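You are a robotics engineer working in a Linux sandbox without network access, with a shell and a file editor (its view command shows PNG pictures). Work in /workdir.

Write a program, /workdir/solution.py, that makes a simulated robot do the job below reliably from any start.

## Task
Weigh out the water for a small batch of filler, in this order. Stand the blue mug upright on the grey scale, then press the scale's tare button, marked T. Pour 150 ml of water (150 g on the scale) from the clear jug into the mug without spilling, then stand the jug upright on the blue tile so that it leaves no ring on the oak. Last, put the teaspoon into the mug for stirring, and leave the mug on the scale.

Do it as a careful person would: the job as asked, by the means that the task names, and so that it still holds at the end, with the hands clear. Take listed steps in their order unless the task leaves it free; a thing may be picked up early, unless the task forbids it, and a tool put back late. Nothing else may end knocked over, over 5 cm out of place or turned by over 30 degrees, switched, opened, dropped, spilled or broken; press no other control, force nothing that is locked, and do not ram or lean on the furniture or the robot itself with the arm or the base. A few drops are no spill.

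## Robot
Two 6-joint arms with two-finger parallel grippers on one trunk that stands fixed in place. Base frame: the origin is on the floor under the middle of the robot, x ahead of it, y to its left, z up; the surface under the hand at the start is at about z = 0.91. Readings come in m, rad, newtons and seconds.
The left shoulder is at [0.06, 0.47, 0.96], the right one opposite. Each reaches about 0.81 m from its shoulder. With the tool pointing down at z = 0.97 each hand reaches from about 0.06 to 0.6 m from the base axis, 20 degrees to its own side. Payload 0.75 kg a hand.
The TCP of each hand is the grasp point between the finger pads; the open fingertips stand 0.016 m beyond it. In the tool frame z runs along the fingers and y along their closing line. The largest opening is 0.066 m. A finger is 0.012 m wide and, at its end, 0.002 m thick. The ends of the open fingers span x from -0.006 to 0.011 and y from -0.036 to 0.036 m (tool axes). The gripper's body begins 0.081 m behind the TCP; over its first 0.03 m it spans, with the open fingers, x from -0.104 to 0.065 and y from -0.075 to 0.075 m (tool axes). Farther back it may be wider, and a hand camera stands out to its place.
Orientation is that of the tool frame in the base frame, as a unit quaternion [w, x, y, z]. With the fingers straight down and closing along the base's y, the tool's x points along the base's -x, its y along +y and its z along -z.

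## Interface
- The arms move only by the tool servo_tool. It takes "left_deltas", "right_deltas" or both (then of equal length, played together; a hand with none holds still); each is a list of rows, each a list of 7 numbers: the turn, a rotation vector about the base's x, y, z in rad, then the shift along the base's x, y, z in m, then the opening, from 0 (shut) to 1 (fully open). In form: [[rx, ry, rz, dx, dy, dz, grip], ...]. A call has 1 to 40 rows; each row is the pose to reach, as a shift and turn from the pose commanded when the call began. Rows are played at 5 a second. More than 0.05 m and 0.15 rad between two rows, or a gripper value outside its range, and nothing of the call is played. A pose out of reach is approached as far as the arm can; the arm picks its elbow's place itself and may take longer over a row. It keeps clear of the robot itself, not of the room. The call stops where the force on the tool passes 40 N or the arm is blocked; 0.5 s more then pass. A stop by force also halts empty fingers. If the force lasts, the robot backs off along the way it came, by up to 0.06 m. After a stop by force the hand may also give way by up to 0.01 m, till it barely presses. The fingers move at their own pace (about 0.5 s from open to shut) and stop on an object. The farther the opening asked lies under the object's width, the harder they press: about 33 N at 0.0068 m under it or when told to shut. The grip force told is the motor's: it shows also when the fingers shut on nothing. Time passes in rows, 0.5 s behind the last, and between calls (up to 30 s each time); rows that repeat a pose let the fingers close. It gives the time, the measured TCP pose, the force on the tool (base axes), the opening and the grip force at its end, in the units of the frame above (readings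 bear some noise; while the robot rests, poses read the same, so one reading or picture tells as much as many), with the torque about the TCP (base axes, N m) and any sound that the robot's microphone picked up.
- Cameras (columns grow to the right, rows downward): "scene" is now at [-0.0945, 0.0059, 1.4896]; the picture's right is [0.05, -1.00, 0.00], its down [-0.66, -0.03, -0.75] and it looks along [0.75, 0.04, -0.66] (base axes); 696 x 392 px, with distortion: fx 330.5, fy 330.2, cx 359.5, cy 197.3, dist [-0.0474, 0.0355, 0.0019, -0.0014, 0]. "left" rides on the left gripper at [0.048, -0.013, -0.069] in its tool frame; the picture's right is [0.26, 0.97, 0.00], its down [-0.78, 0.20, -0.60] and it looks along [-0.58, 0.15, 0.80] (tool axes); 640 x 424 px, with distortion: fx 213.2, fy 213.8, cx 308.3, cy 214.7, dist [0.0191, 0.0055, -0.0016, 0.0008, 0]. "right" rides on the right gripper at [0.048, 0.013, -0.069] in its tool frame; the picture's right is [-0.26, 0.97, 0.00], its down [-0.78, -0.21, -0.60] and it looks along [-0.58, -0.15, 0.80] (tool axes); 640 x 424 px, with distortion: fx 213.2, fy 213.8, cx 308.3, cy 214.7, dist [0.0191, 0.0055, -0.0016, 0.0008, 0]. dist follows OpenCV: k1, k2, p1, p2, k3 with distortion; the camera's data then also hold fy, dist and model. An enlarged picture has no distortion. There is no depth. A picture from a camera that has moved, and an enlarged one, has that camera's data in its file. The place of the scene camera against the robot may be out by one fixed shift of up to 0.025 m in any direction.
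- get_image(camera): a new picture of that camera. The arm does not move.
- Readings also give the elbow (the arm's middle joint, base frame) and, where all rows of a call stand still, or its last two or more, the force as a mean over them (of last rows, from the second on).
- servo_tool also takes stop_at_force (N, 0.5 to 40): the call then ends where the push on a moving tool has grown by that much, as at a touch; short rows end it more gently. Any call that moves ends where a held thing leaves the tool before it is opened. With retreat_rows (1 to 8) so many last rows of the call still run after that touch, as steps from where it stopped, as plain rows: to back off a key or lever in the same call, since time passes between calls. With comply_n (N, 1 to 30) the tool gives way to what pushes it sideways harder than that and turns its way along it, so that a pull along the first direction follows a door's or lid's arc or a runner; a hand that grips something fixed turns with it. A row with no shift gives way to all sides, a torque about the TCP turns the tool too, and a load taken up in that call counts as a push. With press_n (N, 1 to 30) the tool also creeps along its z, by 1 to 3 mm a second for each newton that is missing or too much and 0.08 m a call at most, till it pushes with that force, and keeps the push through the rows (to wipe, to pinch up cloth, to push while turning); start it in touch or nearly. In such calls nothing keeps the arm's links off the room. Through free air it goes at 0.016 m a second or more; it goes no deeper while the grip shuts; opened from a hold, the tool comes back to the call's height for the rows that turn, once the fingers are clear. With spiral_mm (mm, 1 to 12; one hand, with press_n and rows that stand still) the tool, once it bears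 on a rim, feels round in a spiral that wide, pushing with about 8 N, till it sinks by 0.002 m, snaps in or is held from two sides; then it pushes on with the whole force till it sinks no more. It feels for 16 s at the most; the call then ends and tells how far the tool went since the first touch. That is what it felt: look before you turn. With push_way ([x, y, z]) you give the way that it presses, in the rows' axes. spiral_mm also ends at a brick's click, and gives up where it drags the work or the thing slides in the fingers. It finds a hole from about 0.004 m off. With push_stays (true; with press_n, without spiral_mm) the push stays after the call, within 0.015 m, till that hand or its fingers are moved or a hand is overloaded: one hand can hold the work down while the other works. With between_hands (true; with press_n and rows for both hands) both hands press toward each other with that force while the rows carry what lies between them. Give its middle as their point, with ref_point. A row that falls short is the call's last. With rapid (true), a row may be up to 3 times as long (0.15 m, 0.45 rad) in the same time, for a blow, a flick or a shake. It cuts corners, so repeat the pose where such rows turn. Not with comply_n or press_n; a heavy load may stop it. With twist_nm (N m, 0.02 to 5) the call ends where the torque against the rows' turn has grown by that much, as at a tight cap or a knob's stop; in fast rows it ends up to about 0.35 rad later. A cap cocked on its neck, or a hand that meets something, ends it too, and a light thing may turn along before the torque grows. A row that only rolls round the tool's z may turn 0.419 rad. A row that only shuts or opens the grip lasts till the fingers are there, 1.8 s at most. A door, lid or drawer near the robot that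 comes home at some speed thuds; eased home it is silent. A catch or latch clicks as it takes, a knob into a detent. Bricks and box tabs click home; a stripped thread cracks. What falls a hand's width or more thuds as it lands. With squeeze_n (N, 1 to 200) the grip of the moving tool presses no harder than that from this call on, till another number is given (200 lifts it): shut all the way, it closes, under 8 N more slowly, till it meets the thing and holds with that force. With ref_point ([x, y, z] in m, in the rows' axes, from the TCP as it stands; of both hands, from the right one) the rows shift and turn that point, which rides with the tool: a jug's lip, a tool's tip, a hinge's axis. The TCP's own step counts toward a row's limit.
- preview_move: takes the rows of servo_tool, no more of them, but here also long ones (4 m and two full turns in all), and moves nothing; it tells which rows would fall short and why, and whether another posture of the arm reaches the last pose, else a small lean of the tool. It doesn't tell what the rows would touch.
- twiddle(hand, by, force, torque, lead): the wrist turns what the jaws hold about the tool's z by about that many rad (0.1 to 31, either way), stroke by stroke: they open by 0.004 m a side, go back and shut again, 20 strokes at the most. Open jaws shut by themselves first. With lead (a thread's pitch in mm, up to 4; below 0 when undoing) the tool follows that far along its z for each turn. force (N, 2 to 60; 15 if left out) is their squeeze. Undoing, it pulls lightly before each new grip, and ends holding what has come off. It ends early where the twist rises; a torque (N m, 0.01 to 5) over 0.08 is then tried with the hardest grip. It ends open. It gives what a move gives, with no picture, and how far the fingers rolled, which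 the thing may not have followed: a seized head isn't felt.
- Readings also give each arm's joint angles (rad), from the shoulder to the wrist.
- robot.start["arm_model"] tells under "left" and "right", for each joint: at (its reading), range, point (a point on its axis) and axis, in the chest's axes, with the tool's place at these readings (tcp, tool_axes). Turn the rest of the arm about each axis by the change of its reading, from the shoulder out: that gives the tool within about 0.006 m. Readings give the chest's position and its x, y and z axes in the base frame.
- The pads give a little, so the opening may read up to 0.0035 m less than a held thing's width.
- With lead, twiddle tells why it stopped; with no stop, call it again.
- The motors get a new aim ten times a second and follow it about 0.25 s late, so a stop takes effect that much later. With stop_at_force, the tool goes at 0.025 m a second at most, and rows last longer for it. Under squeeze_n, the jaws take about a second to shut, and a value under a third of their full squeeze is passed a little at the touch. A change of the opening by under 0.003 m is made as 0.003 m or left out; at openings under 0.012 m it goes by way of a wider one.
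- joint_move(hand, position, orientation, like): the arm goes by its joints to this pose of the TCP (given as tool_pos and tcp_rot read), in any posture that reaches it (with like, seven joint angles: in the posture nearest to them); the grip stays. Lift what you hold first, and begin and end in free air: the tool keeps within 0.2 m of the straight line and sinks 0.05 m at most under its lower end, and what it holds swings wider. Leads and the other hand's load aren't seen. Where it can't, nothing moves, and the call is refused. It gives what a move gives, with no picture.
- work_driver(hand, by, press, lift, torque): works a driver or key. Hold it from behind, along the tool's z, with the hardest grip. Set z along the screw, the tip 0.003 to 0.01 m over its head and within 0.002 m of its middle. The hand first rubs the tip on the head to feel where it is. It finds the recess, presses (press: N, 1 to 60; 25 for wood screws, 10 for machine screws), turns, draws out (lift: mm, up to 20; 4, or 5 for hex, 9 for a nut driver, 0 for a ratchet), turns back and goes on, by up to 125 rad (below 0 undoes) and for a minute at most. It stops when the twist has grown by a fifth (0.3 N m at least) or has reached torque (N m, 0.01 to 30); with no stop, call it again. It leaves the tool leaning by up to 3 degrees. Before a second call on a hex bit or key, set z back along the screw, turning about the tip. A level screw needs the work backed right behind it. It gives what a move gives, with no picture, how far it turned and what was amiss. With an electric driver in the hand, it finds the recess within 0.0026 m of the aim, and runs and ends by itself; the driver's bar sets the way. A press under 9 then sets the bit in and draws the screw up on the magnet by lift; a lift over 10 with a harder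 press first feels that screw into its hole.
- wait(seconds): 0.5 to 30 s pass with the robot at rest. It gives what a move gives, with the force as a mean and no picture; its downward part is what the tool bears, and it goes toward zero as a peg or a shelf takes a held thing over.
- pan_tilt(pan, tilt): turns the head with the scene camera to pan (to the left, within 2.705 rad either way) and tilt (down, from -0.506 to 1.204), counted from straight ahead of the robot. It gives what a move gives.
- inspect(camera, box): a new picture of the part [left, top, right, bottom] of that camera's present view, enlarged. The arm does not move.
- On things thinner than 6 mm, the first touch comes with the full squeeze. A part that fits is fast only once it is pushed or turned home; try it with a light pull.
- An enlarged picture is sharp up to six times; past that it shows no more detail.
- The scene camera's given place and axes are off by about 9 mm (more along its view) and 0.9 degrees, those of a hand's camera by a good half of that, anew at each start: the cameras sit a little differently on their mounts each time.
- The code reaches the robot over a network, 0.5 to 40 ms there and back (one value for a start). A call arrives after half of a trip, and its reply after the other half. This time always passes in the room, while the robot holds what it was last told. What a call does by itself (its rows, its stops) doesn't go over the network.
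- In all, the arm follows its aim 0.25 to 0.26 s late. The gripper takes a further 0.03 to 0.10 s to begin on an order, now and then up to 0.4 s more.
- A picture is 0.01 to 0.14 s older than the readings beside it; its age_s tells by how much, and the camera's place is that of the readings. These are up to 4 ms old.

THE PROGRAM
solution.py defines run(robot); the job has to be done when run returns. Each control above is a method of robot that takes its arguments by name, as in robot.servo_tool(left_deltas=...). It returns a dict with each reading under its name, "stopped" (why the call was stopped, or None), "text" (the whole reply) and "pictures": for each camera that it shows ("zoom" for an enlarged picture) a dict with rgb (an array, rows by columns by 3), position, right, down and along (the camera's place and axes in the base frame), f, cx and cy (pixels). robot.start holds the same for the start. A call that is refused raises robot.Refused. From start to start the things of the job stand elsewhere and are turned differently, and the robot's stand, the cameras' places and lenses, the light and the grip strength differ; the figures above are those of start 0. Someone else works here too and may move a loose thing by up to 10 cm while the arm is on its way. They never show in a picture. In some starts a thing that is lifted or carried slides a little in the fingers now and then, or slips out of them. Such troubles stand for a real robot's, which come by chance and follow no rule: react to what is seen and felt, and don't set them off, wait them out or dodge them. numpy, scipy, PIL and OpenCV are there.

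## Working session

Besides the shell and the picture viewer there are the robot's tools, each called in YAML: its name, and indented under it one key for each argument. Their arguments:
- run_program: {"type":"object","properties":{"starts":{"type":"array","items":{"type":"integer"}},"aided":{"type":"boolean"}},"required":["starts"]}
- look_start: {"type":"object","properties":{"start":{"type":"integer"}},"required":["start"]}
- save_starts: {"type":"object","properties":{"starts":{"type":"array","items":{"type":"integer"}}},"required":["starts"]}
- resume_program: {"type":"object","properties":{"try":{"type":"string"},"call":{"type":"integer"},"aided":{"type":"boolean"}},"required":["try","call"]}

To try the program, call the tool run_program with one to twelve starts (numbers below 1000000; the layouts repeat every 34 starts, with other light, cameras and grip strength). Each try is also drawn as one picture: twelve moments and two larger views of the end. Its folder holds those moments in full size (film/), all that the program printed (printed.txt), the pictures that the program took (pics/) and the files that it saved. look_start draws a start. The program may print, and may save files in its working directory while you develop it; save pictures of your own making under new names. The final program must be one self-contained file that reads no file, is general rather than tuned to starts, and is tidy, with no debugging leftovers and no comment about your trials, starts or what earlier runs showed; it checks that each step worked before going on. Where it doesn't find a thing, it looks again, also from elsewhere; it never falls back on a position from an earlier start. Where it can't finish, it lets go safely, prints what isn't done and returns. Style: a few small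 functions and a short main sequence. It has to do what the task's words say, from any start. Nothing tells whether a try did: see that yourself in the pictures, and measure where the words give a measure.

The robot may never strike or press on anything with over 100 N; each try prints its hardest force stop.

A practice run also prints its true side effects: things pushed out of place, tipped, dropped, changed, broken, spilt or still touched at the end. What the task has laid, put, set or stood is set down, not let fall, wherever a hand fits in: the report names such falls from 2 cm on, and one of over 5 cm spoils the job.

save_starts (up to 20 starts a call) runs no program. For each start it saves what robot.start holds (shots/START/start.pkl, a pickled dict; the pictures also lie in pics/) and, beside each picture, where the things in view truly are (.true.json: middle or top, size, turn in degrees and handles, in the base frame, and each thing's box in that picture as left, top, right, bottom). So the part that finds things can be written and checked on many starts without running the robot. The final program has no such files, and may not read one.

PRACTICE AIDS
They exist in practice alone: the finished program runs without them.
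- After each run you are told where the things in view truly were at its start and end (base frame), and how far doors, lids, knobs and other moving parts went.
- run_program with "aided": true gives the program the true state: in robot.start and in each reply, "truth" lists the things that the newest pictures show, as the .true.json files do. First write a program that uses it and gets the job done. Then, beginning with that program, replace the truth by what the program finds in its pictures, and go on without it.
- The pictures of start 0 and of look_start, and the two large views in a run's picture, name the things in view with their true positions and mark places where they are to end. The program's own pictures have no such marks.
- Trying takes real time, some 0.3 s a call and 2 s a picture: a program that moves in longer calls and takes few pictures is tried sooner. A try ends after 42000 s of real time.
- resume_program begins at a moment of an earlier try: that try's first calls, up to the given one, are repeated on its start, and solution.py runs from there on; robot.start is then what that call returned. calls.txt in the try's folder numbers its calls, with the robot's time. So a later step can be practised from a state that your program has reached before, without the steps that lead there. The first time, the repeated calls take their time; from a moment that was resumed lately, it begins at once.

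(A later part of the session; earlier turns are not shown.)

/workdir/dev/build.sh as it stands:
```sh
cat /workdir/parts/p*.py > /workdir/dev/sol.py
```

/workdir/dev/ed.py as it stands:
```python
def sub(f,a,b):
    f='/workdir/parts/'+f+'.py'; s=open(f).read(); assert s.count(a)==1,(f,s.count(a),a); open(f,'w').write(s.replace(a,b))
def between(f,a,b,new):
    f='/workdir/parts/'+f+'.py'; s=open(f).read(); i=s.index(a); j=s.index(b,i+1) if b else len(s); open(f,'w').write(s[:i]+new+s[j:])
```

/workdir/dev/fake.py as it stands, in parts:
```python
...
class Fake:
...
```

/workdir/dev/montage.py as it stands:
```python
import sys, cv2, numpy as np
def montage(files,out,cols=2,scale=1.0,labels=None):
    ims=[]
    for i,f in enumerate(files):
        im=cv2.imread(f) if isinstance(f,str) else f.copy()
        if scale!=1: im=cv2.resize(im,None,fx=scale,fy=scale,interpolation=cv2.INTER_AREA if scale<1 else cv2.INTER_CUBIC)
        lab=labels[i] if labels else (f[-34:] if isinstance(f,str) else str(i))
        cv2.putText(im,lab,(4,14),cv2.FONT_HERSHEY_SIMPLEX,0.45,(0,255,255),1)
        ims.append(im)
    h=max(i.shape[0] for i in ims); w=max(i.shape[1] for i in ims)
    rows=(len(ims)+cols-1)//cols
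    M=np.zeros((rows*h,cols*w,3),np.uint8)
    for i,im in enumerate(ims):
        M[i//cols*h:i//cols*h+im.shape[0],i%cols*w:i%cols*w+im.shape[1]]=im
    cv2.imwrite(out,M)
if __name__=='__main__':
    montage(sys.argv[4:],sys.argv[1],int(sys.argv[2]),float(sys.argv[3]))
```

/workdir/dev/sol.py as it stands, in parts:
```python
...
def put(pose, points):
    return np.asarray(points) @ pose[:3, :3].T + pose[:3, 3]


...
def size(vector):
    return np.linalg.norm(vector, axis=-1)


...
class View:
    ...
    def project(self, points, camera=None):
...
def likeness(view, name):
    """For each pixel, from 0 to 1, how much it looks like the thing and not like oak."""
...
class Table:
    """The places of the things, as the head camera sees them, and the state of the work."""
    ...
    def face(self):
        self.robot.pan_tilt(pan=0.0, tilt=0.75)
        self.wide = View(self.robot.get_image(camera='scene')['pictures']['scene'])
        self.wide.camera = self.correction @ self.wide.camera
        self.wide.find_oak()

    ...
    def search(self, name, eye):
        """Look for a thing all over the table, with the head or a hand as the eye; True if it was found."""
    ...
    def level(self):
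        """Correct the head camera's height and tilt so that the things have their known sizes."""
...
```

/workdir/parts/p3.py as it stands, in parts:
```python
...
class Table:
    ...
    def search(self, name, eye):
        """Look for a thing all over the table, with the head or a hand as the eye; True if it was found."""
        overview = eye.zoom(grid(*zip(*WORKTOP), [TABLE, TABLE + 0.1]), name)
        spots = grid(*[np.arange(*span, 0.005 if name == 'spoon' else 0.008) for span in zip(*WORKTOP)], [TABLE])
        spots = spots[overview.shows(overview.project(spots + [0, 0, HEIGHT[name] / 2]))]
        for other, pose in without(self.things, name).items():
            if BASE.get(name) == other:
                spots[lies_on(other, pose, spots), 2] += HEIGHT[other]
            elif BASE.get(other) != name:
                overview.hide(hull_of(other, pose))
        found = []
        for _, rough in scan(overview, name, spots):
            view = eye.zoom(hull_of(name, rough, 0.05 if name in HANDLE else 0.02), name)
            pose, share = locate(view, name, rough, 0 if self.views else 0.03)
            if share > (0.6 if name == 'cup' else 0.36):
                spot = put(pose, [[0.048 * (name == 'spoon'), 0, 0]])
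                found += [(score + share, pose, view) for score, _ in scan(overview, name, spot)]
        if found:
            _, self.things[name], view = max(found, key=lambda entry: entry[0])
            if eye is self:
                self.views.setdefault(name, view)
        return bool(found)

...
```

```bash
cd /workdir && cat parts/p6.py
```

```text
# ------------------------------------------------------------------------------------- planning
# An option is a triple of margin (m of room and reach to spare), merit and plan.

def best(options, what):
    """The plan with the highest score among those that have a margin at all."""
    margin, _, plan = top(options)
    if margin < 0:
        raise Trouble(f'there is no way to {what}')
    return plan


def top(options):
    return max((entry for entry in options if entry[0] > 0.002), key=lambda entry: entry[0] + entry[1], default=(-1, 0, None))


def grasps(name, kind):
    """Ways to hold a thing, in its own frame: (tool pose, opening to come with, merit)."""
    if kind == 'handle':
        # The fingers hold best where they cross the handle's upper corner.
        x, z, flattest = dict(mug=(0.067, 0.072, 0.6), jug=(0.077, 0.098, 0.3))[name]
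        return [(tool((0.044, 0, z - (x - 0.044) * np.tan(pitch)), np.pi, pitch), 0.04, -0.008 - 0.01 * abs(pitch - 0.75))
                for pitch in np.arange(flattest, 0.91, 0.15)]
    if kind == 'stem':
        return [(tool((-0.03, 0, 0.001), turn, pitch), 0.03, -0.02 * abs(pitch - 1.5))
                for turn, pitch in grid((0, np.pi), (1.0, 1.2, 1.4, 1.57, 1.75))]
    return [(rot('z', angle) @ tool((0.0365, way * 0.011 / np.tan(pitch), HEIGHT[name] - 0.022), way * np.pi / 2, pitch),
             0.03, 0.03 * min(pitch - 1.2, 0))
            for angle, way, pitch in grid(np.linspace(1.25, TURN - 1.25, 13), (-1, 1), (0.9, 1.05, 1.2, 1.45))]


def backed(pose, distance):
    """The pose from which the tool comes in: back along its fingers and up."""
    way = np.array([0, 0, 1]) - pose[:3, 2]
    return shift(*(distance * way / size(way))) @ pose


def hover(pose):
    """The pose from which the hand's camera has a good look at what the tool is to meet."""
    return shift(z=0.012) @ pose @ shift(z=-0.095)


def outward(arm, pose):
    return heading(pose[:3, 3] - SHOULDER[arm.side])


def pick_room(arm, name, place, grasp, opening):
    pose, things = place @ grasp, {**arm.table.things, name: place}
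    return arm.room([pose, backed(pose, 0.035), hover(pose), shift(z=0.04) @ pose], things, opening, (name, 'table'))


def grips(arms, name, kinds, uses):
    """Options to take a thing so that each use, which gives options for an arm and a hold, has room too."""
    for arm, kind in product(arms, kinds):
        for grasp, opening, merit in grasps(name, kind):
            margin = pick_room(arm, name, arm.table.things[name], grasp, opening)
            for use in uses if margin > 0.002 else ():
                later, worth, _ = top(use(arm, inv(grasp)))
                margin, merit = min(margin, later), merit + worth
            yield margin, merit, (arm, grasp, opening)


def placings(arm, name, hold, places, support):
    """Options to stand a vessel at one of these places, each a pair of pose and merit."""
    things = arm.table.things
    start = arm.pose() if arm.load else things[name] @ inv(hold)
    for place, merit in places:
        pose = place @ inv(hold)
        sweep = abs(gap(start, pose)[5])
        if sweep < 2.6 and arm.ease([pose]) > 0.002:
            way = [start] + between(start, shift(z=0.03) @ pose, 0.2, 0.5)
            if np.abs(np.diff([solve(arm.side, pose) for pose in way], axis=0)).max() < 1.5:
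                margin = arm.room([pose, shift(z=0.035) @ pose], things, 0.03, (support, 'table'), name, hold)
                yield min(margin, arm.ease(way[1:])), merit - 0.002 * sweep, place


def scale_places(arm, hold):
    """Options to stand the mug on the scale: near its middle, in reach of both arms, the handle off the controls."""
    scale = arm.table.things['scale']

    def cost(spot, weight=0):
        left, right = (size((put(scale, spot) - SHOULDER[side])[:2]) for side in ('left', 'right'))
        return size(spot[:2] - [0, 0.012]) + 4 * max(left - 0.73, 0) + weight * max(right - 0.63, 0)

    def merit(place):
        off_controls = size(put(place, [0.07, 0, 0]) - np.array([BUTTON, DISPLAY])).min()
        return 0.2 * min(off_controls - 0.1, 0) - 0.15 * cost(place[:3, 3])

    spots = grid(np.arange(-4, 5) * 0.009, np.arange(-3, 8) * 0.007, [HEIGHT['scale']])
    spots = spots[size(spots - BUTTON) > 0.085]
    spots = {tuple(min(spots, key=lambda spot: cost(spot, weight))) for weight in (0, 3)}
    places = [shift(*spot) @ rot('z', yaw) for spot in spots for yaw in np.arange(0, TURN, TURN / 24)]
    return placings(arm, 'mug', hold, [(scale @ place, merit(place)) for place in places], 'scale')


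def tile_places(arm, hold):
    """Options to stand the jug on the tile."""
    tile = arm.table.things['tile']
    places = [(flat(*put(tile, [along, 0, 0])[:2], outward(arm, tile) + np.pi + swing, TABLE + HEIGHT['tile']),
               -0.3 * abs(along) - 0.005 * abs(swing)) for along, swing in grid(np.arange(-2, 3) * 0.012, np.arange(-5, 6) * 0.2)]
    return placings(arm, 'jug', hold, places, 'tile')


def handy_places(arm, name):
    """Places near a vessel's own where its handle is easy to take, with merits, the best first."""
    pose, places = arm.table.things[name], []
    grasp, opening, _ = grasps(name, 'handle')[0]
    for pull, aside, swing in grid((-0.025, 0, 0.03, 0.07, 0.12), (-0.03, 0, 0.03), np.arange(-6, 7) * 0.25):
        place = flat(*pose[:2, 3], outward(arm, pose) + np.pi, pose[2, 3]) @ shift(pull, aside) @ rot('z', swing)
        room = pick_room(arm, name, place, grasp, opening)
        if place[0, 3] > WORKTOP[0][0] + 0.07:
            places.append((place, max(room, -0.02) - 0.004 * abs(swing) - 0.1 * np.hypot(pull, aside)))
    return sorted(places, key=lambda entry: -entry[1])


def presses(arms, things):
    """Options to press the tare button with the lowest corner of the shut fingers."""
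    button = things['scale'] @ shift(*BUTTON)
    for arm, swing, pitch, roll in product(arms, np.arange(-4, 5) * 0.3, np.arange(0.65, 1.6, 0.13), (0, -0.7, 0.7)):
        pose = tool(button[:3, 3], outward(arm, button) + swing, pitch, roll)
        pose = pose @ shift(*(np.tanh(4 * pose[2, :2]) * [0.004, 0.002]))
        margin = arm.room([pose, backed(pose, 0.05)], things, 0, ('scale', 'table'))
        yield margin, 0.012 * pitch - 0.003 * abs(roll), (arm, pose)


def pouring(mug, way, lip, tilt):
    """The jug's pose, tilted toward the heading way over the part of its rim at the angle lip from its handle."""
    back = np.interp(tilt, [0, 0.6, 0.85], [0.062, 0.017, 0.01])
    steep = max(tilt, 0.6)
    over = (0.016 + (RADIUS['mug'] - min(back, 0.017)) * np.cos(steep)) / np.sin(steep)
    return (flat(*mug[:2, 3], way, mug[2, 3] + HEIGHT['mug'] + over) @ shift(-back) @ rot('y', tilt)
            @ shift(-0.039, 0, -HEIGHT['jug']) @ rot('z', -lip))


def pour_poses(mug, way, lip, hold):
    return [pouring(mug, way, lip, tilt) @ inv(hold) for tilt in (0, 0.3, 0.6, 0.85, 1.1, 1.4)]


def apart(balls, others):
    return (size(balls[:, None, :3] - others[:, :3]) - balls[:, 3:] - others[:, 3]).min()


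def swept(arm, hold, poses):
    """Balls round an arm and the jug in its hand, over these poses of the tool."""
    jug = [np.c_[put(pose @ hold, grid([0], [0], (0.02, 0.06, 0.1))), np.full(3, 0.047)] for pose in poses]
    return np.vstack(jug + [arm.balls(pose, 0.01) for pose in poses])


def sight(things, camera, balls):
    """By how much, up to 0.015 m, the lines from a camera to the display pass the things and these balls."""
    points = np.linspace(display_corners(things['scale']), camera[:3, 3], 50).reshape(-1, 3)
    lines = np.c_[points, np.zeros(len(points))]
    return min(clearance(lines, without(things, 'scale', 'jug')), apart(lines, balls), 0.015)


def pours(arm, hold):
    """Options to pour from the jug: way, lip, and whether the head camera sees the display meanwhile."""
    things = arm.table.things
    for swing, lip in grid(np.arange(-6, 7) * 0.2, (-2.1, -1.85, -1.57, -1.3, 1.3, 1.57, 1.85, 2.1)):
        way = outward(arm, things['mug']) + swing + np.pi + lip
        poses = pour_poses(things['mug'], way, lip, hold)
        if arm.ease(poses) > 0.002 and np.abs(np.diff([solve(arm.side, pose) for pose in poses], axis=0)).max() < 1.0:
            jug = np.vstack([put(pose @ hold, SKIN['jug']) for pose in poses])
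            if clearance(np.c_[jug, np.zeros(len(jug))], dict(mug=things['mug'])) > 0.009:
                seen = max(sight(things, arm.table.wide.camera, swept(arm, hold, poses[2:])), 0)
                merit = 2 * seen - 0.01 * abs(abs(lip) - 1.57) - 0.003 * abs(swing)
                yield arm.room(poses, things, 0.01, ('mug',), 'jug', hold), merit, (way, lip, seen > 0.005)


def lookouts(arm, busy):
    """Options to watch the scale's display with a free hand, clear of the balls that the other one sweeps."""
    things = arm.table.things
    display = things['scale'] @ shift(*DISPLAY)
    for swing, pitch, distance in grid(np.arange(-4, 5) * 0.3, (0.6, 0.8, 1.0, 1.2), (0.17, 0.22, 0.28)):
        pose = tool(display[:3, 3], outward(arm, display) + swing, pitch) @ shift(z=-distance)
        if arm.ease([pose]) > 0.002:
            margin = min(arm.room([pose], things, WIDEST), apart(arm.balls(pose, WIDEST), busy) - 0.02)
            yield margin, 3 * sight(things, pose @ arm.mount, busy) - 0.003 * abs(swing) - 0.01 * abs(pitch - 0.9), pose


def watched_pours(arm):
    """Options to pour from the jug as it is held: way, lip, and a lookout for the other hand where one is needed."""
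    table = arm.table
    for margin, merit, (way, lip, seen) in pours(arm, arm.hold):
        if seen and not table.blind:
            yield margin, merit + 0.05, (way, lip, None)
        elif margin > 0.002:
            busy = swept(arm, arm.hold, pour_poses(table.things['mug'], way, lip, arm.hold) + [arm.pose()])
            room, worth, lookout = top(lookouts(arm.other(), busy))
            yield margin, merit + max(room + worth, 0) / 2, (way, lip, lookout)


def dips(arm, hold):
    """Options to hold the spoon upright in the mug, its bowl just over the bottom."""
    things = arm.table.things
    mug = things['mug']
    for swing, lean in grid(np.arange(-4, 5) * 0.25, (-0.24, -0.12, 0, 0.12, 0.24)):
        spoon = (flat(*mug[:2, 3], outward(arm, mug) + swing, mug[2, 3] + 0.055) @ rot('y', np.pi / 2 + lean)
                 @ rot('x', np.pi) @ shift(-0.03, 0, -0.008))
        pose = spoon @ inv(hold)
        poses = [pose, shift(z=0.05) @ pose, shift(z=0.11) @ pose, backed(pose, 0.05)]
        fingers = clearance(arm.balls(pose, 0.02)[:8], dict(mug=mug))
        margin = min(arm.room(poses, things, 0.02, ('mug', 'scale'), 'spoon', hold), fingers + 0.01)
        yield margin, -0.003 * abs(swing) - 0.01 * abs(lean), pose
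```

```bash
cd /workdir && cat parts/p7.py; cat dev/test_full.py; cat dev/t18.py; cat dev/t11.py; cat dev/t28.py
```

```text
# ------------------------------------------------------------------------------------- handling

def look_round(arm):
    """Bring a free hand to two views of the table and yield at each."""
    side = np.sign(SHOULDER[arm.side][1])
    ahead = outward(arm, arm.table.things.get('scale', flat(0.55, 0, 0)))
    arm.opening = WIDEST
    for swing in (0.0, 0.5 * side):
        arm.travel(tool(put(flat(*SHOULDER[arm.side][:2], ahead - swing / 2), [0.42, 0, 0.225]), ahead + swing, 1.15), 0.02)
        yield arm.look()


def find(table, name):
    """Bring a thing's place up to date: near the last one, else anywhere, else with the hands' cameras."""
    if name in table.things and table.update(name) or table.search(name, table):
        return
    for arm in table.arms:
        if not arm.load:
            found = any(table.search(name, arm) for _ in look_round(arm))
            arm.park()
            if found:
                return
    raise Trouble(f'the {name} was not found')


def confirm(arm, name):
    """With the hand close to a thing, make sure that it is still where the map has it."""
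    pose = arm.table.things[name]
    views = [arm.table.zoom(hull_of(name, pose, 0.045), name), arm.look()]
    shares = [match(view, name, pose) for view in views]
    shares = [share for share in shares[:1] + shares if share is not None]
    if shares and np.mean(shares) < 0.3:
        raise Trouble(f'the {name} is no longer where it was')
    return views


def take(arm, name, grasp, opening):
    """Close in on a thing, grip it and lift it."""
    things, pose = arm.table.things, arm.table.things[name] @ grasp
    arm.opening = opening
    arm.travel(hover(pose))
    views = confirm(arm, name)
    if name in HANDLE:
        turned = spin(views, name, things[name], 0.04)
        if abs(gap(things[name], turned)[5]) > 0.25:
            things[name] = turned
            raise Trouble(f'the handle of the {name} points elsewhere')
    arm.follow([backed(pose, 0.035)], 0.01)
    confirm(arm, name)
    if name == 'spoon':
        arm.descend(pose)
        arm.relax()
    else:
        arm.follow([pose], 0.01)
    confirm(arm, name)
    arm.grip(0)
    if not 0.001 < arm.width() < 0.018:
        arm.grip(opening)
        raise Trouble(f'the {arm.side} hand has missed the {name}')
    arm.home = things.pop(name)
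    arm.load, arm.hold = name, inv(arm.pose()) @ arm.home
    arm.follow([shift(z=0.022) @ arm.pose(arm.goal)], 0.008, 0.003)
    arm.track()


def release(arm, opening):
    arm.load = None
    arm.relax()
    arm.grip(opening)
    arm.follow([backed(arm.pose(), 0.075)], 0.01, 0.03)


def set_down(arm, place, support=None, within=1.0):
    """Stand the load at a place, setting it again until it is that near, and let go."""
    table, name = arm.table, arm.load
    arm.travel(shift(z=0.02) @ place @ inv(arm.hold))
    if support:
        confirm(arm, support)
    arm.track()
    for _ in range(4):
        arm.descend(place @ inv(arm.hold))
        if within >= 1:
            break
        seen, share = refine(table.zoom(hull_of(name, place, 0.04)), name, place, [0.006, 0.006, 0, 0, 0, 0.05], [7, 4, 3, 2, 2])
        if share < 0.35 or size((seen - place)[:2, 3]) < within:
            break
        arm.hold = inv(arm.pose()) @ seen
        arm.follow([shift(z=0.012) @ arm.pose()], 0.006, 0.02)
    table.things[name] = place
    release(arm, 0.036)


def turn_handle(table, name):
    """Lift a vessel by its rim and set it down again with its handle toward the nearer arm."""
    arm = min(table.arms, key=lambda arm: size(table.things[name][:3, 3] - SHOULDER[arm.side]))
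    places = handy_places(arm, name)

    def turnings(arm, hold):
        return islice((entry for entry in placings(arm, name, hold, places, 'table') if entry[0] > 0.002), 6)

    plan = top(grips([arm], name, ['rim'], [turnings]))[2]
    if plan:
        take(arm, name, *plan[1:])
        set_down(arm, best(turnings(arm, arm.hold), f'turn the {name}'))
        arm.park()
        find(table, name)


def fetch(table, name, kinds, uses):
    """Get a thing into a hand, held in one of these ways so that it can be put to these uses. Gives the arm."""
    for arm in table.arms:
        if arm.load == name:
            return arm
    find(table, name)
    options = list(grips(table.arms, name, kinds, uses))
    if name in HANDLE and top(options)[0] < 0.012:
        turn_handle(table, name)
        options = grips(table.arms, name, kinds, uses)
    arm, grasp, opening = best(options, f'take the {name}')
    take(arm, name, grasp, opening)
    return arm


def post_lookout(arm, pose):
    arm.opening = WIDEST
    arm.travel(pose, 0.02)
    arm.look()


def read_scale(table, eyes):
    """The grams on the display, read by the first eye that can; that eye is put first."""
    scale = table.things['scale']
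    for eye in list(eyes) * 2:
        share, grams = read_display(eye.zoom(display_corners(scale, 0.012), finest=2500), scale)
        if share > 0.78:
            eyes.sort(key=lambda other: other is not eye)
            return grams
    table.blind = True
    raise Trouble("the scale can't be read")


def weigh(table):
    """Read the scale while both hands are free and parked, by a hand's camera if the head can't."""
    with suppress(Trouble):
        return read_scale(table, [table])
    arm = max(table.arms, key=lambda arm: sum(top(lookouts(arm, arm.other().balls()))[:2]))
    post_lookout(arm, best(lookouts(arm, arm.other().balls()), 'see the display'))
    grams = read_scale(table, [arm])
    arm.park()
    return grams


def trickle(arm, pose_at, tilt, eyes):
    """Tilt the jug on until the scale is about to show the target, then stop the flow. Gives the steepest tilt."""
    table, rate = arm.table, 0.0
    try:
        while table.grams + rate < TARGET - 0.5:
            lack = TARGET - table.grams - 2.2 * rate
            tilt += np.radians(np.clip(lack / 22, 0.15, 1.4) if lack > 0 else 0)
            if tilt > 1.6:
                raise Trouble('the jug has run dry')
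            before = arm.reply['time']
            arm.play([arm.joints_for(pose_at(tilt))])
            if table.grams == 0:
                arm.settle(0.005)
            grams = read_scale(table, eyes)
            rate, table.grams = max(grams - table.grams, 0) / (arm.reply['time'] - before), grams
    finally:
        if arm.load:
            arm.play([arm.joints_for(pose_at(tilt - back)) for back in (0.11, 0.2)])
    return tilt


# ---------------------------------------------------------------------------------------- steps

def survey(table):
    """find the things"""
    for arm in table.arms:
        arm.park()
    table.face()
    for name in ('scale', 'mug', 'jug', 'tile'):
        find(table, name)
        if name in ('scale', 'tile') and table.views:
            table.level()
    table.search('cup', table)
    table.search('spoon', table)
    for arm in table.arms:
        list(look_round(arm))
        arm.park()


def stand_mug(table):
    """stand the mug on the scale"""
    find(table, 'scale')
    if not stands_on(table, 'mug'):
        arm = fetch(table, 'mug', ['rim', 'handle'], [scale_places])
        set_down(arm, best(scale_places(arm, arm.hold), 'reach the scale'), 'scale')
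        arm.park()
    if not stands_on(table, 'mug'):
        raise Trouble('the mug is not on the scale')


def stands_on(table, name):
    find(table, name)
    return lies_on(BASE[name], table.things[BASE[name]], table.things[name][:3, 3], 0.029)


def tare(table):
    """tare the scale"""
    stand_mug(table)
    for push in (2.5, 5, 9):
        arm, pose = best(presses(table.arms, table.things), 'press the tare button')
        arm.opening = 0
        arm.travel(backed(pose, 0.05))
        confirm(arm, 'scale')
        arm.follow([shift(z=0.014) @ pose])
        confirm(arm, 'scale')
        arm.descend(pose, push)
        arm.follow([shift(z=0.02) @ pose, backed(pose, 0.07)], within=0.03)
        arm.park()
        if weigh(table) == 0:
            return
    raise Trouble('the scale does not show zero')


def pour(table):
    """pour the water"""
    find(table, 'mug')
    arm = fetch(table, 'jug', ['handle'], [pours, tile_places])
    find(table, 'mug')
    way, lip, lookout = best(watched_pours(arm), 'pour')
    eyes, steepest = [table, arm], 0.6

    def pose_at(tilt):
        return pouring(table.things['mug'], way, lip, tilt) @ inv(arm.hold)

    if lookout is not None:
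        post_lookout(arm.other(), lookout)
        eyes.insert(0, arm.other())
    arm.travel(pose_at(0))
    confirm(arm, 'mug')
    arm.track()
    try:
        arm.follow([pose_at(tilt) for tilt in (0.2, 0.4, 0.55)], 0.012)
        for _ in range(4):
            table.grams, table.wet = read_scale(table, eyes), True
            if table.grams >= TARGET - 3:
                break
            arm.track()
            arm.follow([pose_at(max(steepest - 0.1, 0.6))], 0.012, 0.003)
            steepest = trickle(arm, pose_at, max(steepest - 0.06, 0.6), eyes)
            table.robot.wait(seconds=1.5)
    finally:
        if arm.load:
            tilt = np.arccos(min((arm.pose() @ arm.hold)[2, 2], 1))
            arm.follow([pose_at(tilt * k) for k in (0.8, 0.6, 0.4, 0.2, 0)], within=0.01)
    if lookout is not None:
        arm.other().park()
    if table.grams < TARGET - 5:
        raise Trouble(f'the mug holds only {table.grams} g')


def stand_jug(table):
    """stand the jug on the tile"""
    find(table, 'tile')
    if 'jug' not in table.things or not stands_on(table, 'jug'):
        arm = fetch(table, 'jug', ['handle'], [tile_places])
        set_down(arm, best(tile_places(arm, arm.hold), 'reach the tile'), 'tile', 0.0025)
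        arm.park()
    if not stands_on(table, 'jug'):
        raise Trouble('the jug is not on the tile')


def add_spoon(table):
    """put the teaspoon into the mug"""
    if weigh(table) > table.grams + 6:
        return
    find(table, 'mug')
    arm = fetch(table, 'spoon', ['stem'], [dips])
    pose = best(dips(arm, arm.hold), 'reach into the mug')
    spoon = pose @ arm.hold
    arm.travel(shift(z=0.11) @ pose)
    confirm(arm, 'mug')
    arm.track()
    arm.follow([shift(z=0.11) @ spoon @ inv(arm.hold)], 0.01, 0.003)
    arm.follow([spoon @ inv(arm.hold)], 0.008, 0.005)
    release(arm, 0.024)
    arm.park()
    if weigh(table) <= table.grams + 6:
        raise Trouble('the spoon is not in the mug')


def recover(table):
    """Put back what is held, but for a wet jug, clear the hands away and map the table anew."""
    for arm in table.arms:
        if arm.load and not (arm.load == 'jug' and table.wet):
            set_down(arm, arm.home)
        elif not arm.load and arm.pose()[2, 3] < TABLE + 0.2:
            arm.opening = max(arm.opening, 0.03)
            release(arm, arm.opening)
        if not arm.load:
            arm.park()
    for name in list(table.things):
        if not table.update(name):
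            table.search(name, table)


def attempt(step, table):
    """Try a step a few times; True once it is done."""
    for again in range(5):
        try:
            if again:
                recover(table)
            step(table)
            return True
        except (Trouble, table.robot.Refused) as trouble:
            print(f'Trying to {step.__doc__}: {trouble}.')
    return False


def run(robot):
    table = Table(robot)
    for side in ('left', 'right'):
        Arm(robot, side, table)
    steps = [survey, stand_mug, tare, pour, stand_jug, add_spoon]
    while steps and attempt(steps[0], table):
        del steps[0]
    if steps:
        if table.wet and stand_jug in steps[1:]:
            attempt(stand_jug, table)
        table.wet = False
        attempt(recover, table)
        print('Not done:', '; '.join(step.__doc__ for step in steps))
    else:
        print(f'Done, with {table.grams} g of water in the mug.')
import sys; sys.path.insert(0,'/workdir/dev')
import dbg, sol
def run(robot): sol.run(dbg.instrument(robot,'truth' in robot.start))
import sys; sys.path.insert(0,'/workdir/dev')
from sol import *
import sol, time, pickle
from lay import layout
class Dummy(Arm):
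    def __init__(s,side,table):
        s.side,s.table=side,table; s.drift,s.offset=Drift(side),np.zeros(6); s.load=None; s.hold=np.eye(4)
class Tb: pass
def pit(P): return np.degrees(np.arcsin(-P[2,2]))
def one(s):
    t=Tb(); t.things=T=layout(s); T['cup']=flat(T['scale'][0,3]+0.19,T['scale'][1,3]-0.09,0); t.arms=A=L,R=Dummy('left',t),Dummy('right',t); t0=time.time(); out='%2d'%s
    t.wide=Tb(); t.wide.camera=shift(-.09,0,1.49)
    for a in A: a.mount=shift(.048,0,-.069)
    def fetch(name,kinds,uses):
        nonlocal out
        m,_,p=top(grips(A,name,kinds,uses)); out+=' | %s %2.0f'%(name,1000*max(m,0))
        if m<0.012 and name in HANDLE:
            arm=min(A,key=lambda a:size(T[name][:3,3]-SHOULDER[a.side])); pl=handy_places(arm,name); u=lambda a,h:islice((e for e in placings(a,name,h,pl,'table') if e[0]>.002),6)
            m,_,q=top(grips([arm],name,['rim'],[u])); out+=' turn %2.0f'%(1000*max(m,0))
            if q: out+=' p%2.0f'%pit(q[1]); T[name]=top(u(arm,inv(q[1])))[2]; m,_,p=top(grips(A,name,kinds,uses)); out+=' -> %2.0f'%(1000*max(m,0))
        if p: out+=' %s p%2.0f%s'%(p[0].side[0],pit(p[1]),'h' if p[2]==0.04 else '')
        return p[0],inv(p[1])
    try:
        a,h=fetch('mug',['rim','handle'],[scale_places]); T['mug']=top(scale_places(a,h))[2]
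        m,_,p=top(presses(A,T)); out+=' | tare %2.0f %s p%2.0f'%(1000*m,p[0].side[0],pit(p[1]))
        a,h=fetch('jug',['handle'],[pours,tile_places]); a.hold=h; pl=top(tile_places(a,h))[2]; start=T.pop('jug')@inv(h); a.pose=lambda:start; t.blind=False
        m,me,(way,lip,lo)=top(watched_pours(a)); out+=' lip %.1f %2.0f %2.0f %s'%(lip,1000*m,1000*me,'' if lo is None else 'LOOK'); T['jug']=pl
        a,h=fetch('spoon',['stem'],[dips]); out+=' p%2.0f'%pit(top(dips(a,h))[2])
    except TypeError: out+=' FAIL'
    print(out,'%.0fs'%(time.time()-t0),flush=True)
if __name__=='__main__':
    from multiprocessing import Pool
    Pool(2).map(one,range(20),1)
import sys; sys.path.insert(0,'/workdir/dev')
from fake import *
from sol import *
import sol
from vis import truepose
import time, pickle
N={'mug':'mug','scale':'batch scale','jug':'gauging jug','tile':'navy wall tile','spoon':'teaspoon'}
def align(things,truth):
    A=np.array([things[n][:2,3] for n in('mug','scale','jug','tile')]); B=np.array([truth[n][:2,3] for n in('mug','scale','jug','tile')])
    a,b=A-A.mean(0),B-B.mean(0); th=np.arctan2((a[:,0]*b[:,1]-a[:,1]*b[:,0]).sum(),(a*b).sum())
    return shift(*B.mean(0))@rot('z',th)@shift(*-A.mean(0))
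L=[]
loc=sol.locate
def locate(v,n,*a):
    r=loc(v,n,*a); L.append(r[1]); return r
sol.locate=locate
def one(run):
    F=Fake(run); t=Table(F); t.face(); t0=time.time(); s=''; sh={}
    for name in('scale','mug','jug','tile','cup','spoon'):
        L.clear(); ok=t.search(name,t); sh[name]=' '.join('%.2f'%e for e in L)
        if not ok: print(F.name,'NOT FOUND',name,sh[name])
        if name in('scale','tile'): t.level()
    tr={n:truepose(F.truth[N[n]]) for n in N}; A=align(t.things,tr)
    for n in t.things:
        s+=' %s[%s]'%(n[:2],sh[n])
        if n in N:
            g=gap(tr[n],A@t.things[n]); y=np.degrees(g[5]); y=(y+90)%180-90 if n=='tile' else y; s+='(%.0f %.0f %.0f)'%(1000*g[0],1000*g[1],y)
        else: s+='(%.0f %.0f)'%tuple(1000*(inv(t.things['scale'])@t.things[n])[:2,3])
    print(F.name,s,'%.1f'%(time.time()-t0),flush=True)
if __name__=='__main__':
    from multiprocessing import Pool
    Pool(2).map(one,RUNS,1)
import sys; sys.path.insert(0,'/workdir/dev')
import dbg, pickle, glob, numpy as np
from sol import *
from montage import montage
fs=sys.argv[1:]; ims=[]
for f in fs:
    views,name,pose=pickle.load(open(f,'rb'))
    poses=[pose@rot('z',t) for t in np.arange(0,TURN,0.05)]
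    for i,view in enumerate(views):
        s=view.agreement(*view.trace(np.array([edges_of(name,p,view.camera) for p in poses])),1.2,0.15)
        print(f,i,(100*s[::4]).astype(int),s.argmax()*0.05)
        dbg.overlay(view,[(name,pose)],'/tmp/o%d.png'%len(ims)); ims.append('/tmp/o%d.png'%len(ims))
montage(ims,'/workdir/dev/m1.png',2,0.9)
```

```bash
cd /workdir && cat dev/fake.py dev/dbg.py dev/lay.py; cat dev/t30.py
```

```text
import numpy as np, cv2, pickle, glob
RUNS=sorted(glob.glob('/workdir/runs/00[78]_start*'),key=lambda r:int(r.split('start')[1]))
class Fake:
    Refused=RuntimeError
    def __init__(s,run):
        s.D=D=pickle.load(open(run+'/data.pkl','rb')); s.start=D['start']; s.name=run.split('start')[1]; p=s.p=D['scene']
        s.truth={t['name']:t for t in D['end']}
        s.k=4; s.F=p['f']*s.k; s.C=np.array([p['cx'],p['cy']])*s.k; W,H=696*s.k,392*s.k
        K=np.array([[p['f'],0,p['cx']],[0,p['fy'],p['cy']],[0,0,1]]); N=np.array([[s.F,0,s.C[0]],[0,s.F,s.C[1]],[0,0,1]])
        s.big=cv2.remap(p['rgb'],*cv2.initUndistortRectifyMap(K,p['dist'],None,N,(W,H),cv2.CV_32FC1),cv2.INTER_CUBIC)
        for z in D['tiles']:
            a=s.F/z['f']; A=np.array([[a,0,s.C[0]-a*z['cx']],[0,a,s.C[1]-a*z['cy']]])
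            m=cv2.warpAffine(np.full(z['rgb'].shape[:2],255,np.uint8),A,(W,H))==255
            s.big[m]=cv2.warpAffine(z['rgb'],A,(W,H),flags=cv2.INTER_CUBIC,borderMode=cv2.BORDER_REPLICATE)[m]
        s.count=0
    def pan_tilt(s,**k): return s.start
    def get_image(s,camera): return dict(pictures={'scene':s.p})
    def inspect(s,camera,box):
        s.count+=1
        l,t,r,b=box; k=min(696/(r-l),390/(b-t)); f=s.p['f']*k; c=np.array([347.5,194.5])-(np.array([l+r,t+b])/2-[s.p['cx'],s.p['cy']])*k
        a=f/s.F; src=s.big if a>0.7 else cv2.GaussianBlur(s.big,(0,0),0.4/a)
        im=cv2.warpAffine(src,np.array([[a,0,c[0]-a*s.C[0]],[0,a,c[1]-a*s.C[1]]]),(696,390),flags=cv2.INTER_CUBIC)
        z={q:s.p[q] for q in('position','right','down','along')}; z.update(f=f,cx=c[0],cy=c[1],rgb=im)
        return dict(pictures={'zoom':z})
import sys; sys.path.insert(0,'/workdir/dev')
import sol, numpy as np, cv2, pickle, time
T0=time.time()
from sol import *
np.set_printoptions(precision=1,suppress=True,linewidth=200)
N={'mug':'mug','scale':'batch scale','jug':'gauging jug','tile':'navy wall tile','spoon':'teaspoon'}
def tpose(t):
    c=np.array(t['centre']); yaw=np.radians(t['yaw']); off={'mug':0.019,'gauging jug':0.023}.get(t['name'],0)
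    return flat(c[0]-off*np.cos(yaw),c[1]-off*np.sin(yaw),yaw,t['foot_top_z'][0])
def truths(robot): return {t['name']:t for t in robot.get_image(camera='scene').get('truth',[])}
def align(things,tr):
    ns=[n for n in('mug','scale','jug','tile') if N[n] in tr]
    A=np.array([things[n][:2,3] for n in ns]); B=np.array([tpose(tr[N[n]])[:2,3] for n in ns])
    a,b=A-A.mean(0),B-B.mean(0); th=np.arctan2((a[:,0]*b[:,1]-a[:,1]*b[:,0]).sum(),(a*b).sum())
    return shift(*B.mean(0))@rot('z',th)@shift(*-A.mean(0))
MID=dict(mug=[.019,0,.0475],jug=[.023,0,.06],spoon=[0,0,.007],scale=[0,0,.009],tile=[0,0,.004])
def compare(robot,A,name,P,tag=''):
    t=truths(robot).get(N[name])
    if t: P=A@P; print('   #',tag,name,'belief-truth',1000*(put(P,MID[name])-t['centre']),'yaw %.0f/%.0f tilt %.1f/%.0f'%(np.degrees(heading(P[:,0])),t['yaw'],np.degrees(np.arccos(min(1,P[2,2]))),t['tilt']))

class Spy:
    """logs all calls into log.txt"""
    def __init__(s,robot,n=0):
        s.r,s.start,s.Refused,s.n,s.f=robot,robot.start,robot.Refused,n,open('log.txt','w',buffering=1)
    def note(s,*a): print('  ',*a,file=s.f)
    def __getattr__(s,m):
        def call(**k):
            r=getattr(s.r,m)(**k); s.n+=1; line='%d %s'%(s.n,m)
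            if 'time' in r: s.t=r['time']; line+=' t%.1f'%r['time']
            if 'camera' in k: line+=' '+k['camera']
            for side in('left','right'):
                if side+'_deltas' in k:
                    line+=' %s n%d p%s F%s w%.1f'%(side[0],len(k[side+'_deltas']),1000*np.array(r[side+'_tool_pos']),np.array(r[side+'_force']),1000*r[side+'_grip_width'])
            if r.get('stopped'): line+=' STOP '+str(r['stopped'])+' '+str([(k,v) for k,v in r.items() if 'sound' in k or 'grip_force' in k])
            for l in r.get('text','').split('\n'):
                if 'sound' in l or 'heard' in l: line+=' | '+l
            print(line,file=s.f); return r
        return call
def checkpoint(tag,table,extra=None):
    r=table.robot; objs=[table]+table.arms
    for o in objs: o.robot=None
    views,table.views=table.views,{k:None for k in table.views}; table.tried=None
    pickle.dump((table,extra,r.n),open('ck_%s.pkl'%tag,'wb')); table.views=views
    for o in objs: o.robot=r
    r.note('CHECKPOINT',tag,r.n)
def restore(path,robot):
    table,extra,n=pickle.load(open(path,'rb')); robot=Spy(robot,n)
    for o in [table]+table.arms: o.robot=robot
    return robot,table,extra
def overlay(view,items,fn,scale=1):
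    im=cv2.resize(view.rgb,None,fx=scale,fy=scale)[...,::-1].copy()
    for (name,pose),c in zip(items,[(0,255,0),(0,0,255),(255,0,255),(0,255,255)]*3):
        e=edges_of(name,pose,view.camera); e=e[e[:,2]<5]
        for p in view.project(e[:,:3]): cv2.circle(im,(int((p[0]+.5)*scale),int((p[1]+.5)*scale)),1,c,-1)
    m=cv2.resize(view.mask,im.shape[1::-1],interpolation=0)>0; im[m]=im[m]*0.6+np.array([0,40,0])
    cv2.imwrite(fn,im)

def instrument(robot,aided=False):
    """wrap sol's functions with notes; returns the Spy"""
    spy=robot if isinstance(robot,Spy) else Spy(robot); S={}
    def wrap(obj,name,show=None,before=False):
        f=getattr(obj,name)
        def g(*a,**k):
            if before: spy.note('>>',name,*[x for x in a if isinstance(x,str)])
            r=f(*a,**k)
            if show: spy.note('--',name,show(r,*a))
            return r
        g.__doc__=f.__doc__; setattr(obj,name,g)
    def xy(P): return '(%.0f %.0f %.0f y%.0f t%.0f)'%(*(1000*P[:3,3]),np.degrees(heading(P[:,0])),np.degrees(np.arccos(min(1,P[2,2]))))
    wrap(sol,'match',lambda r,v,n,p:'%s %s'%(n,r and round(r,2)))
    wrap(sol,'read_display',lambda r,*a:'%.2f %d'%r)
    wrap(sol,'register',lambda r,v,t,p,c:'%s n%d %s'%(list(t) if len(t)==1 else '',r[2],1000*gap(shift(*p),r[0]@shift(*p))))
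    wrap(Table,'search',lambda r,t,n,e:'%s %s'%(n,r and xy(t.things[n])))
    wrap(Table,'update',lambda r,t,n:'%s %s %s'%(n,r,xy(t.things[n])))
    def tr(r,a):
        P=a.pose()@a.hold; o='%s %s'%(r,xy(P))
        if aided and 'A' in S:
            t=truths(spy).get(N[a.load]); P=S['A']@P
            if t: o+=' ERR %s yaw %.0f tilt %.0f'%(1000*(put(P,MID[a.load])-t['centre']),t['yaw'],t['tilt'])
        return o
    wrap(Arm,'track',tr); wrap(Arm,'descend',lambda r,a,p,*_:1000*gap(p,a.pose()))
    for n in('take','set_down','release','recover','turn_handle','trickle','weigh','post_lookout'): wrap(sol,n,None,True)
    sp=sol.spin
    def spin(views,name,pose,*a):
        r=sp(views,name,pose,*a)
        if len(views)>1: pickle.dump((views,name,pose),open('spin_%d.pkl'%spy.n,'wb')); spy.note('-- spin',name,xy(pose),xy(r))
        return r
    sol.spin=spin
    at=sol.attempt
    def attempt(step,table):
        spy.note('== STEP',step.__doc__,'wall %.0f cpu %.0f'%(time.time()-T0,time.process_time()))
        if aided and 'A' not in S and len(table.things)>3: S['A']=align(table.things,truths(spy))
        checkpoint(step.__name__,table); return at(step,table)
    sol.attempt=attempt
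    return spy
def resume(robot,run,tag,aided=False):
    spy,table,_=restore('/workdir/runs/%s/ck_%s.pkl'%(run,tag),robot); instrument(spy,aided)
    steps=[survey,stand_mug,tare,pour,stand_jug,add_spoon]; steps=steps[[s.__name__ for s in steps].index(tag):]
    return table,steps
def picture(path):
    import json
    d=json.load(open(path.replace('.png','.json'))); d=d.get('camera',d) if isinstance(d.get('camera'),dict) else d
    d['rgb']=cv2.imread(path)[...,::-1].copy()
    for k in('position','right','down','along','dist'):
        if k in d: d[k]=np.array(d[k])
    return d
import sys; sys.path.insert(0,'/workdir/dev')
import json,glob,numpy as np
from vis import truepose
NAMES={'mug':'mug','batch scale':'scale','gauging jug':'jug','navy wall tile':'tile','teaspoon':'spoon'}
def layout(s):
    d=json.load(open(f'/workdir/shots/{s}/pics/000_scene.true.json'))
    d=d if isinstance(d,list) else d.get('things',d)
    return {NAMES[t['name']]:truepose(t) for t in d if t['name'] in NAMES}
if __name__=='__main__':
    for s in range(20):
        L=layout(s); print(s,' '.join('%s(%.2f %.2f %4d)'%(k,*L[k][:2,3],np.degrees(np.arctan2(L[k][1,0],L[k][0,0]))) for k in('mug','scale','jug','tile','spoon') if k in L))
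import sys; sys.path.insert(0,'/workdir/dev')
from fake import *
import dbg, sol
from sol import *
from montage import montage
F=Fake('/workdir/runs/007_start4'); t=Table(F); t.face(); ims=[]
for name in('scale','mug','jug'):
    t.search(name,t)
    if name=='scale': t.level()
loc=sol.locate
def locate(v,n,p,*a):
    r=loc(v,n,p,*a); f='/tmp/o%d.png'%len(ims); dbg.overlay(v,[(n,p),(n,slide(v,n,p)),(n,r[0])],f,1.5); ims.append(f); print(r[1]); return r
sol.locate=locate
t.search('tile',t); montage(ims,'dev/m1.png')
```

```bash
cd /workdir && cat > dev/t31.py <<'E'
import sys; sys.path.insert(0,'/workdir/dev')
from fake import *
import dbg, sol
from sol import *
from montage import montage
F=Fake('/workdir/runs/008_start13'); t=Table(F); t.face(); ims=[]
for name in('scale','mug','jug'):
    t.search(name,t)
    if name=='scale': t.level()
sc=sol.scan
def scan(v,n,sp):
    r=sc(v,n,sp); print(len(sp),[(round(s,2),p[:2,3]) for s,p in r])
    if len(sp)==1:
        im=(2*likeness(v,n)-1)*(v.mask==0); cv2.imwrite('/tmp/l.png',np.uint8(127+127*im)); cv2.imwrite('/tmp/r.png',v.rgb[...,::-1]); print(v.project(sp))
    return r
sol.scan=scan
t.search('tile',t); montage(['/tmp/l.png','/tmp/r.png'],'dev/m1.png')
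E
python dev/t31.py
```

```text
11511 [(np.float64(0.55), array([0.7, 0.2])), (np.float64(0.37), array([ 0.7, -0.4])), (np.float64(0.37), array([ 0.6, -0.4]))]
1 []
[[272.1 149.1]]
```

View /workdir/dev/m1.png

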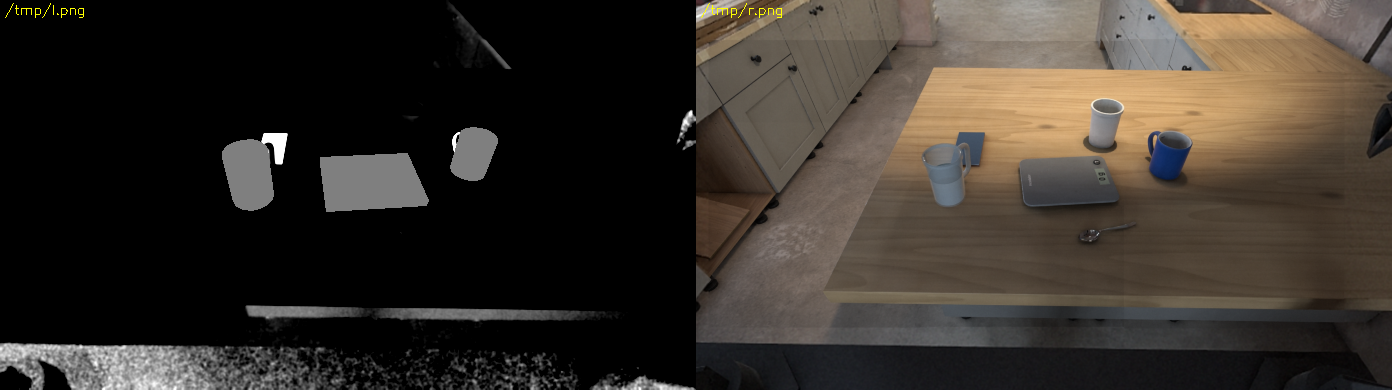

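```bash
cd /workdir && python - <<'E'
import sys; sys.path.insert(0,'dev')
from ed import *
sub('p3','''                spot = put(pose, [[0.048 * (name == 'spoon'), 0, 0]])
                found += [(score + share, pose, view) for score, _ in scan(overview, name, spot)]''','''                near = size((spots - put(pose, [0.048 * (name == 'spoon'), 0, 0]))[:, :2]) < 0.016 + 0.02 * (not self.views)
                found += [(score + share, pose, view) for score, _ in scan(overview, name, spots[near])]''')
E
sh dev/build.sh; python dev/t11.py
```

```text
0  sc[0.84](1 -1 0) mu[0.61](-0 -3 -0) ju[0.47 0.16](-1 2 2) ti[0.98](0 1 -0) cu[0.85 0.82](-129 -167) sp[0.86](1 -2 -0) 1.7
1  sc[0.68](-1 0 0) mu[0.58](1 -3 1) ju[0.60](1 1 -1) ti[0.71](-1 2 0) cu[0.81](118 175) sp[0.74 0.34 0.08](-0 -0 1) 2.0
2  sc[0.89](-1 -0 0) mu[0.68](-0 -2 1) ju[0.65 0.16](-0 2 1) ti[1.00](1 1 -0) cu[0.88 0.88](-170 132) sp[0.54](-7 -2 5) 1.7
6  sc[0.76](0 -0 0) mu[0.76](-1 -0 164) ju[0.60](-1 -0 3) ti[0.61](2 1 -1) cu[0.81 0.81](101 198) sp[0.72 0.33](0 -1 -1) 1.5
5  sc[0.75](-2 -0 1) mu[0.67](-1 -3 -3) ju[0.56 0.16](2 -1 -1) ti[0.75](1 4 0) cu[0.85 0.85](101 197) sp[0.75 0.21 0.17](-1 -3 1) 2.1
8  sc[0.82](0 -1 -0) mu[0.69](1 -1 0) ju[0.53 0.11 0.15](-3 1 -1) ti[0.90](2 0 -0) cu[0.84 0.84](101 198) sp[0.63 0.17](-4 1 -5) 1.9
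9  sc[0.71](-1 -1 0) mu[0.64](0 -2 11) ju[0.57](-0 0 0) ti[1.00](2 2 1) cu[0.82 0.82](-144 106) sp[0.84](-1 -4 1) 1.8
11  sc[0.78](0 -0 -0) mu[0.67](-0 -2 -1) ju[0.48 0.48](-1 2 2) ti[0.93](1 1 1) cu[0.87 0.84](-183 -167) sp[0.75 0.12 0.26](1 -3 1) 1.9
10  sc[0.63](-1 -2 1) mu[0.61](1 -4 -0) ju[0.57 0.51](1 4 -0) ti[0.68](-1 1 -0) cu[0.81 0.51](72 174) sp[0.84 0.51 0.30](2 -2 0) 2.2
12  sc[0.68](-0 -1 -0) mu[0.64](-0 -2 -1) ju[0.62](-2 1 2) ti[0.65](3 1 -0) cu[0.87 0.88](-177 -94) sp[0.81 0.25 0.30](-0 -3 1) 1.9
13  sc[0.60](-2 -0 -1) mu[0.69](1 -1 -1) ju[0.64](-0 1 -0) ti[0.78 0.29 0.18](1 1 -0) cu[0.90 0.86](173 -129) sp[0.79 0.29](-2 -2 0) 2.2
14  sc[0.61](1 0 -0) mu[0.52](-1 -2 0) ju[0.47](-2 -0 0) ti[0.82](2 2 -1) cu[0.84 0.87](191 -104) sp[0.68 0.49](0 -1 1) 1.6
15  sc[0.76](-1 0 -0) mu[0.65](0 -0 1) ju[0.62](-3 -0 1) ti[0.82](4 0 1) cu[0.88 0.85](204 -131) sp[0.60 0.18 0.28](-1 -0 0) 2.0
17  sc[0.79](-1 -0 0) mu[0.67](1 -2 -0) ju[0.54](-2 0 0) ti[0.75](2 2 1) cu[0.84 0.84](101 199) sp[0.70 0.41 0.25](-2 -1 1) 2.3
18  sc[0.73](-0 -1 -1) mu[0.52](0 -1 1) ju[0.57](-1 1 0) ti[0.82](1 1 -0) cu[0.85 0.87](221 -49) sp[0.79 0.37 0.25](-1 -1 0) 2.1
19  sc[0.64](-1 -0 1) mu[0.57](0 -0 1) ju[0.54](0 -0 48) ti[0.60](1 1 0) cu[0.87 0.87](84 217) sp[0.72 0.20 0.32](0 -4 0) 2.0
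37  sc[0.71](-1 -0 0) mu[0.67](-0 -3 -0) ju[0.53](-0 1 1) ti[0.58](1 2 0) cu[0.85 0.85](101 199) sp[0.53 0.37](-1 -1 0) 2.2
41  sc[0.79](-1 -0 0) mu[0.80](1 -3 1) ju[0.57](0 3 1) ti[0.81](-0 1 -0) cu[0.85 0.84](81 189) sp[0.58](-3 -0 -4) 1.6multiprocessing.pool.RemoteTraceback: 
"""
Traceback (most recent call last):
  File "/workdir/dev/t11.py", line 20, in one
    L.clear(); ok=t.search(name,t); sh[name]=' '.join('%.2f'%e for e in L)
                  ~~~~~~~~^^^^^^^^
  File "/workdir/dev/sol.py", line 513, in search
    found += [(score + share, pose, view) for score, _ in scan(overview, name, spots[near])]
                                                          ~~~~^^^^^^^^^^^^^^^^^^^^^^^^^^^^^
  File "/workdir/dev/sol.py", line 361, in scan
    spots = spots[view.sample(image, view.project(spots + inside.mean(0) * [0, 0, 1]))[:, 0] > -0.2]
                  ~~~~~~~~~~~^^^^^^^^^^^^^^^^^^^^^^^^^^^^^^^^^^^^^^^^^^^^^^^^^^^^^^^^^
  File "/workdir/dev/sol.py", line 240, in sample
    pixels = np.float32(pixels).reshape(len(pixels), -1, 2)
ValueError: cannot reshape array of size 0 into shape (0,newaxis,2)
"""

The above exception was the direct cause of the following exception:

Traceback (most recent call last):
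  File "/workdir/dev/t11.py", line 32, in <module>
    Pool(2).map(one,RUNS,1)
    ~~~~~~~~~~~^^^^^^^^^^^^
ValueError: cannot reshape array of size 0 into shape (0,newaxis,2)
```

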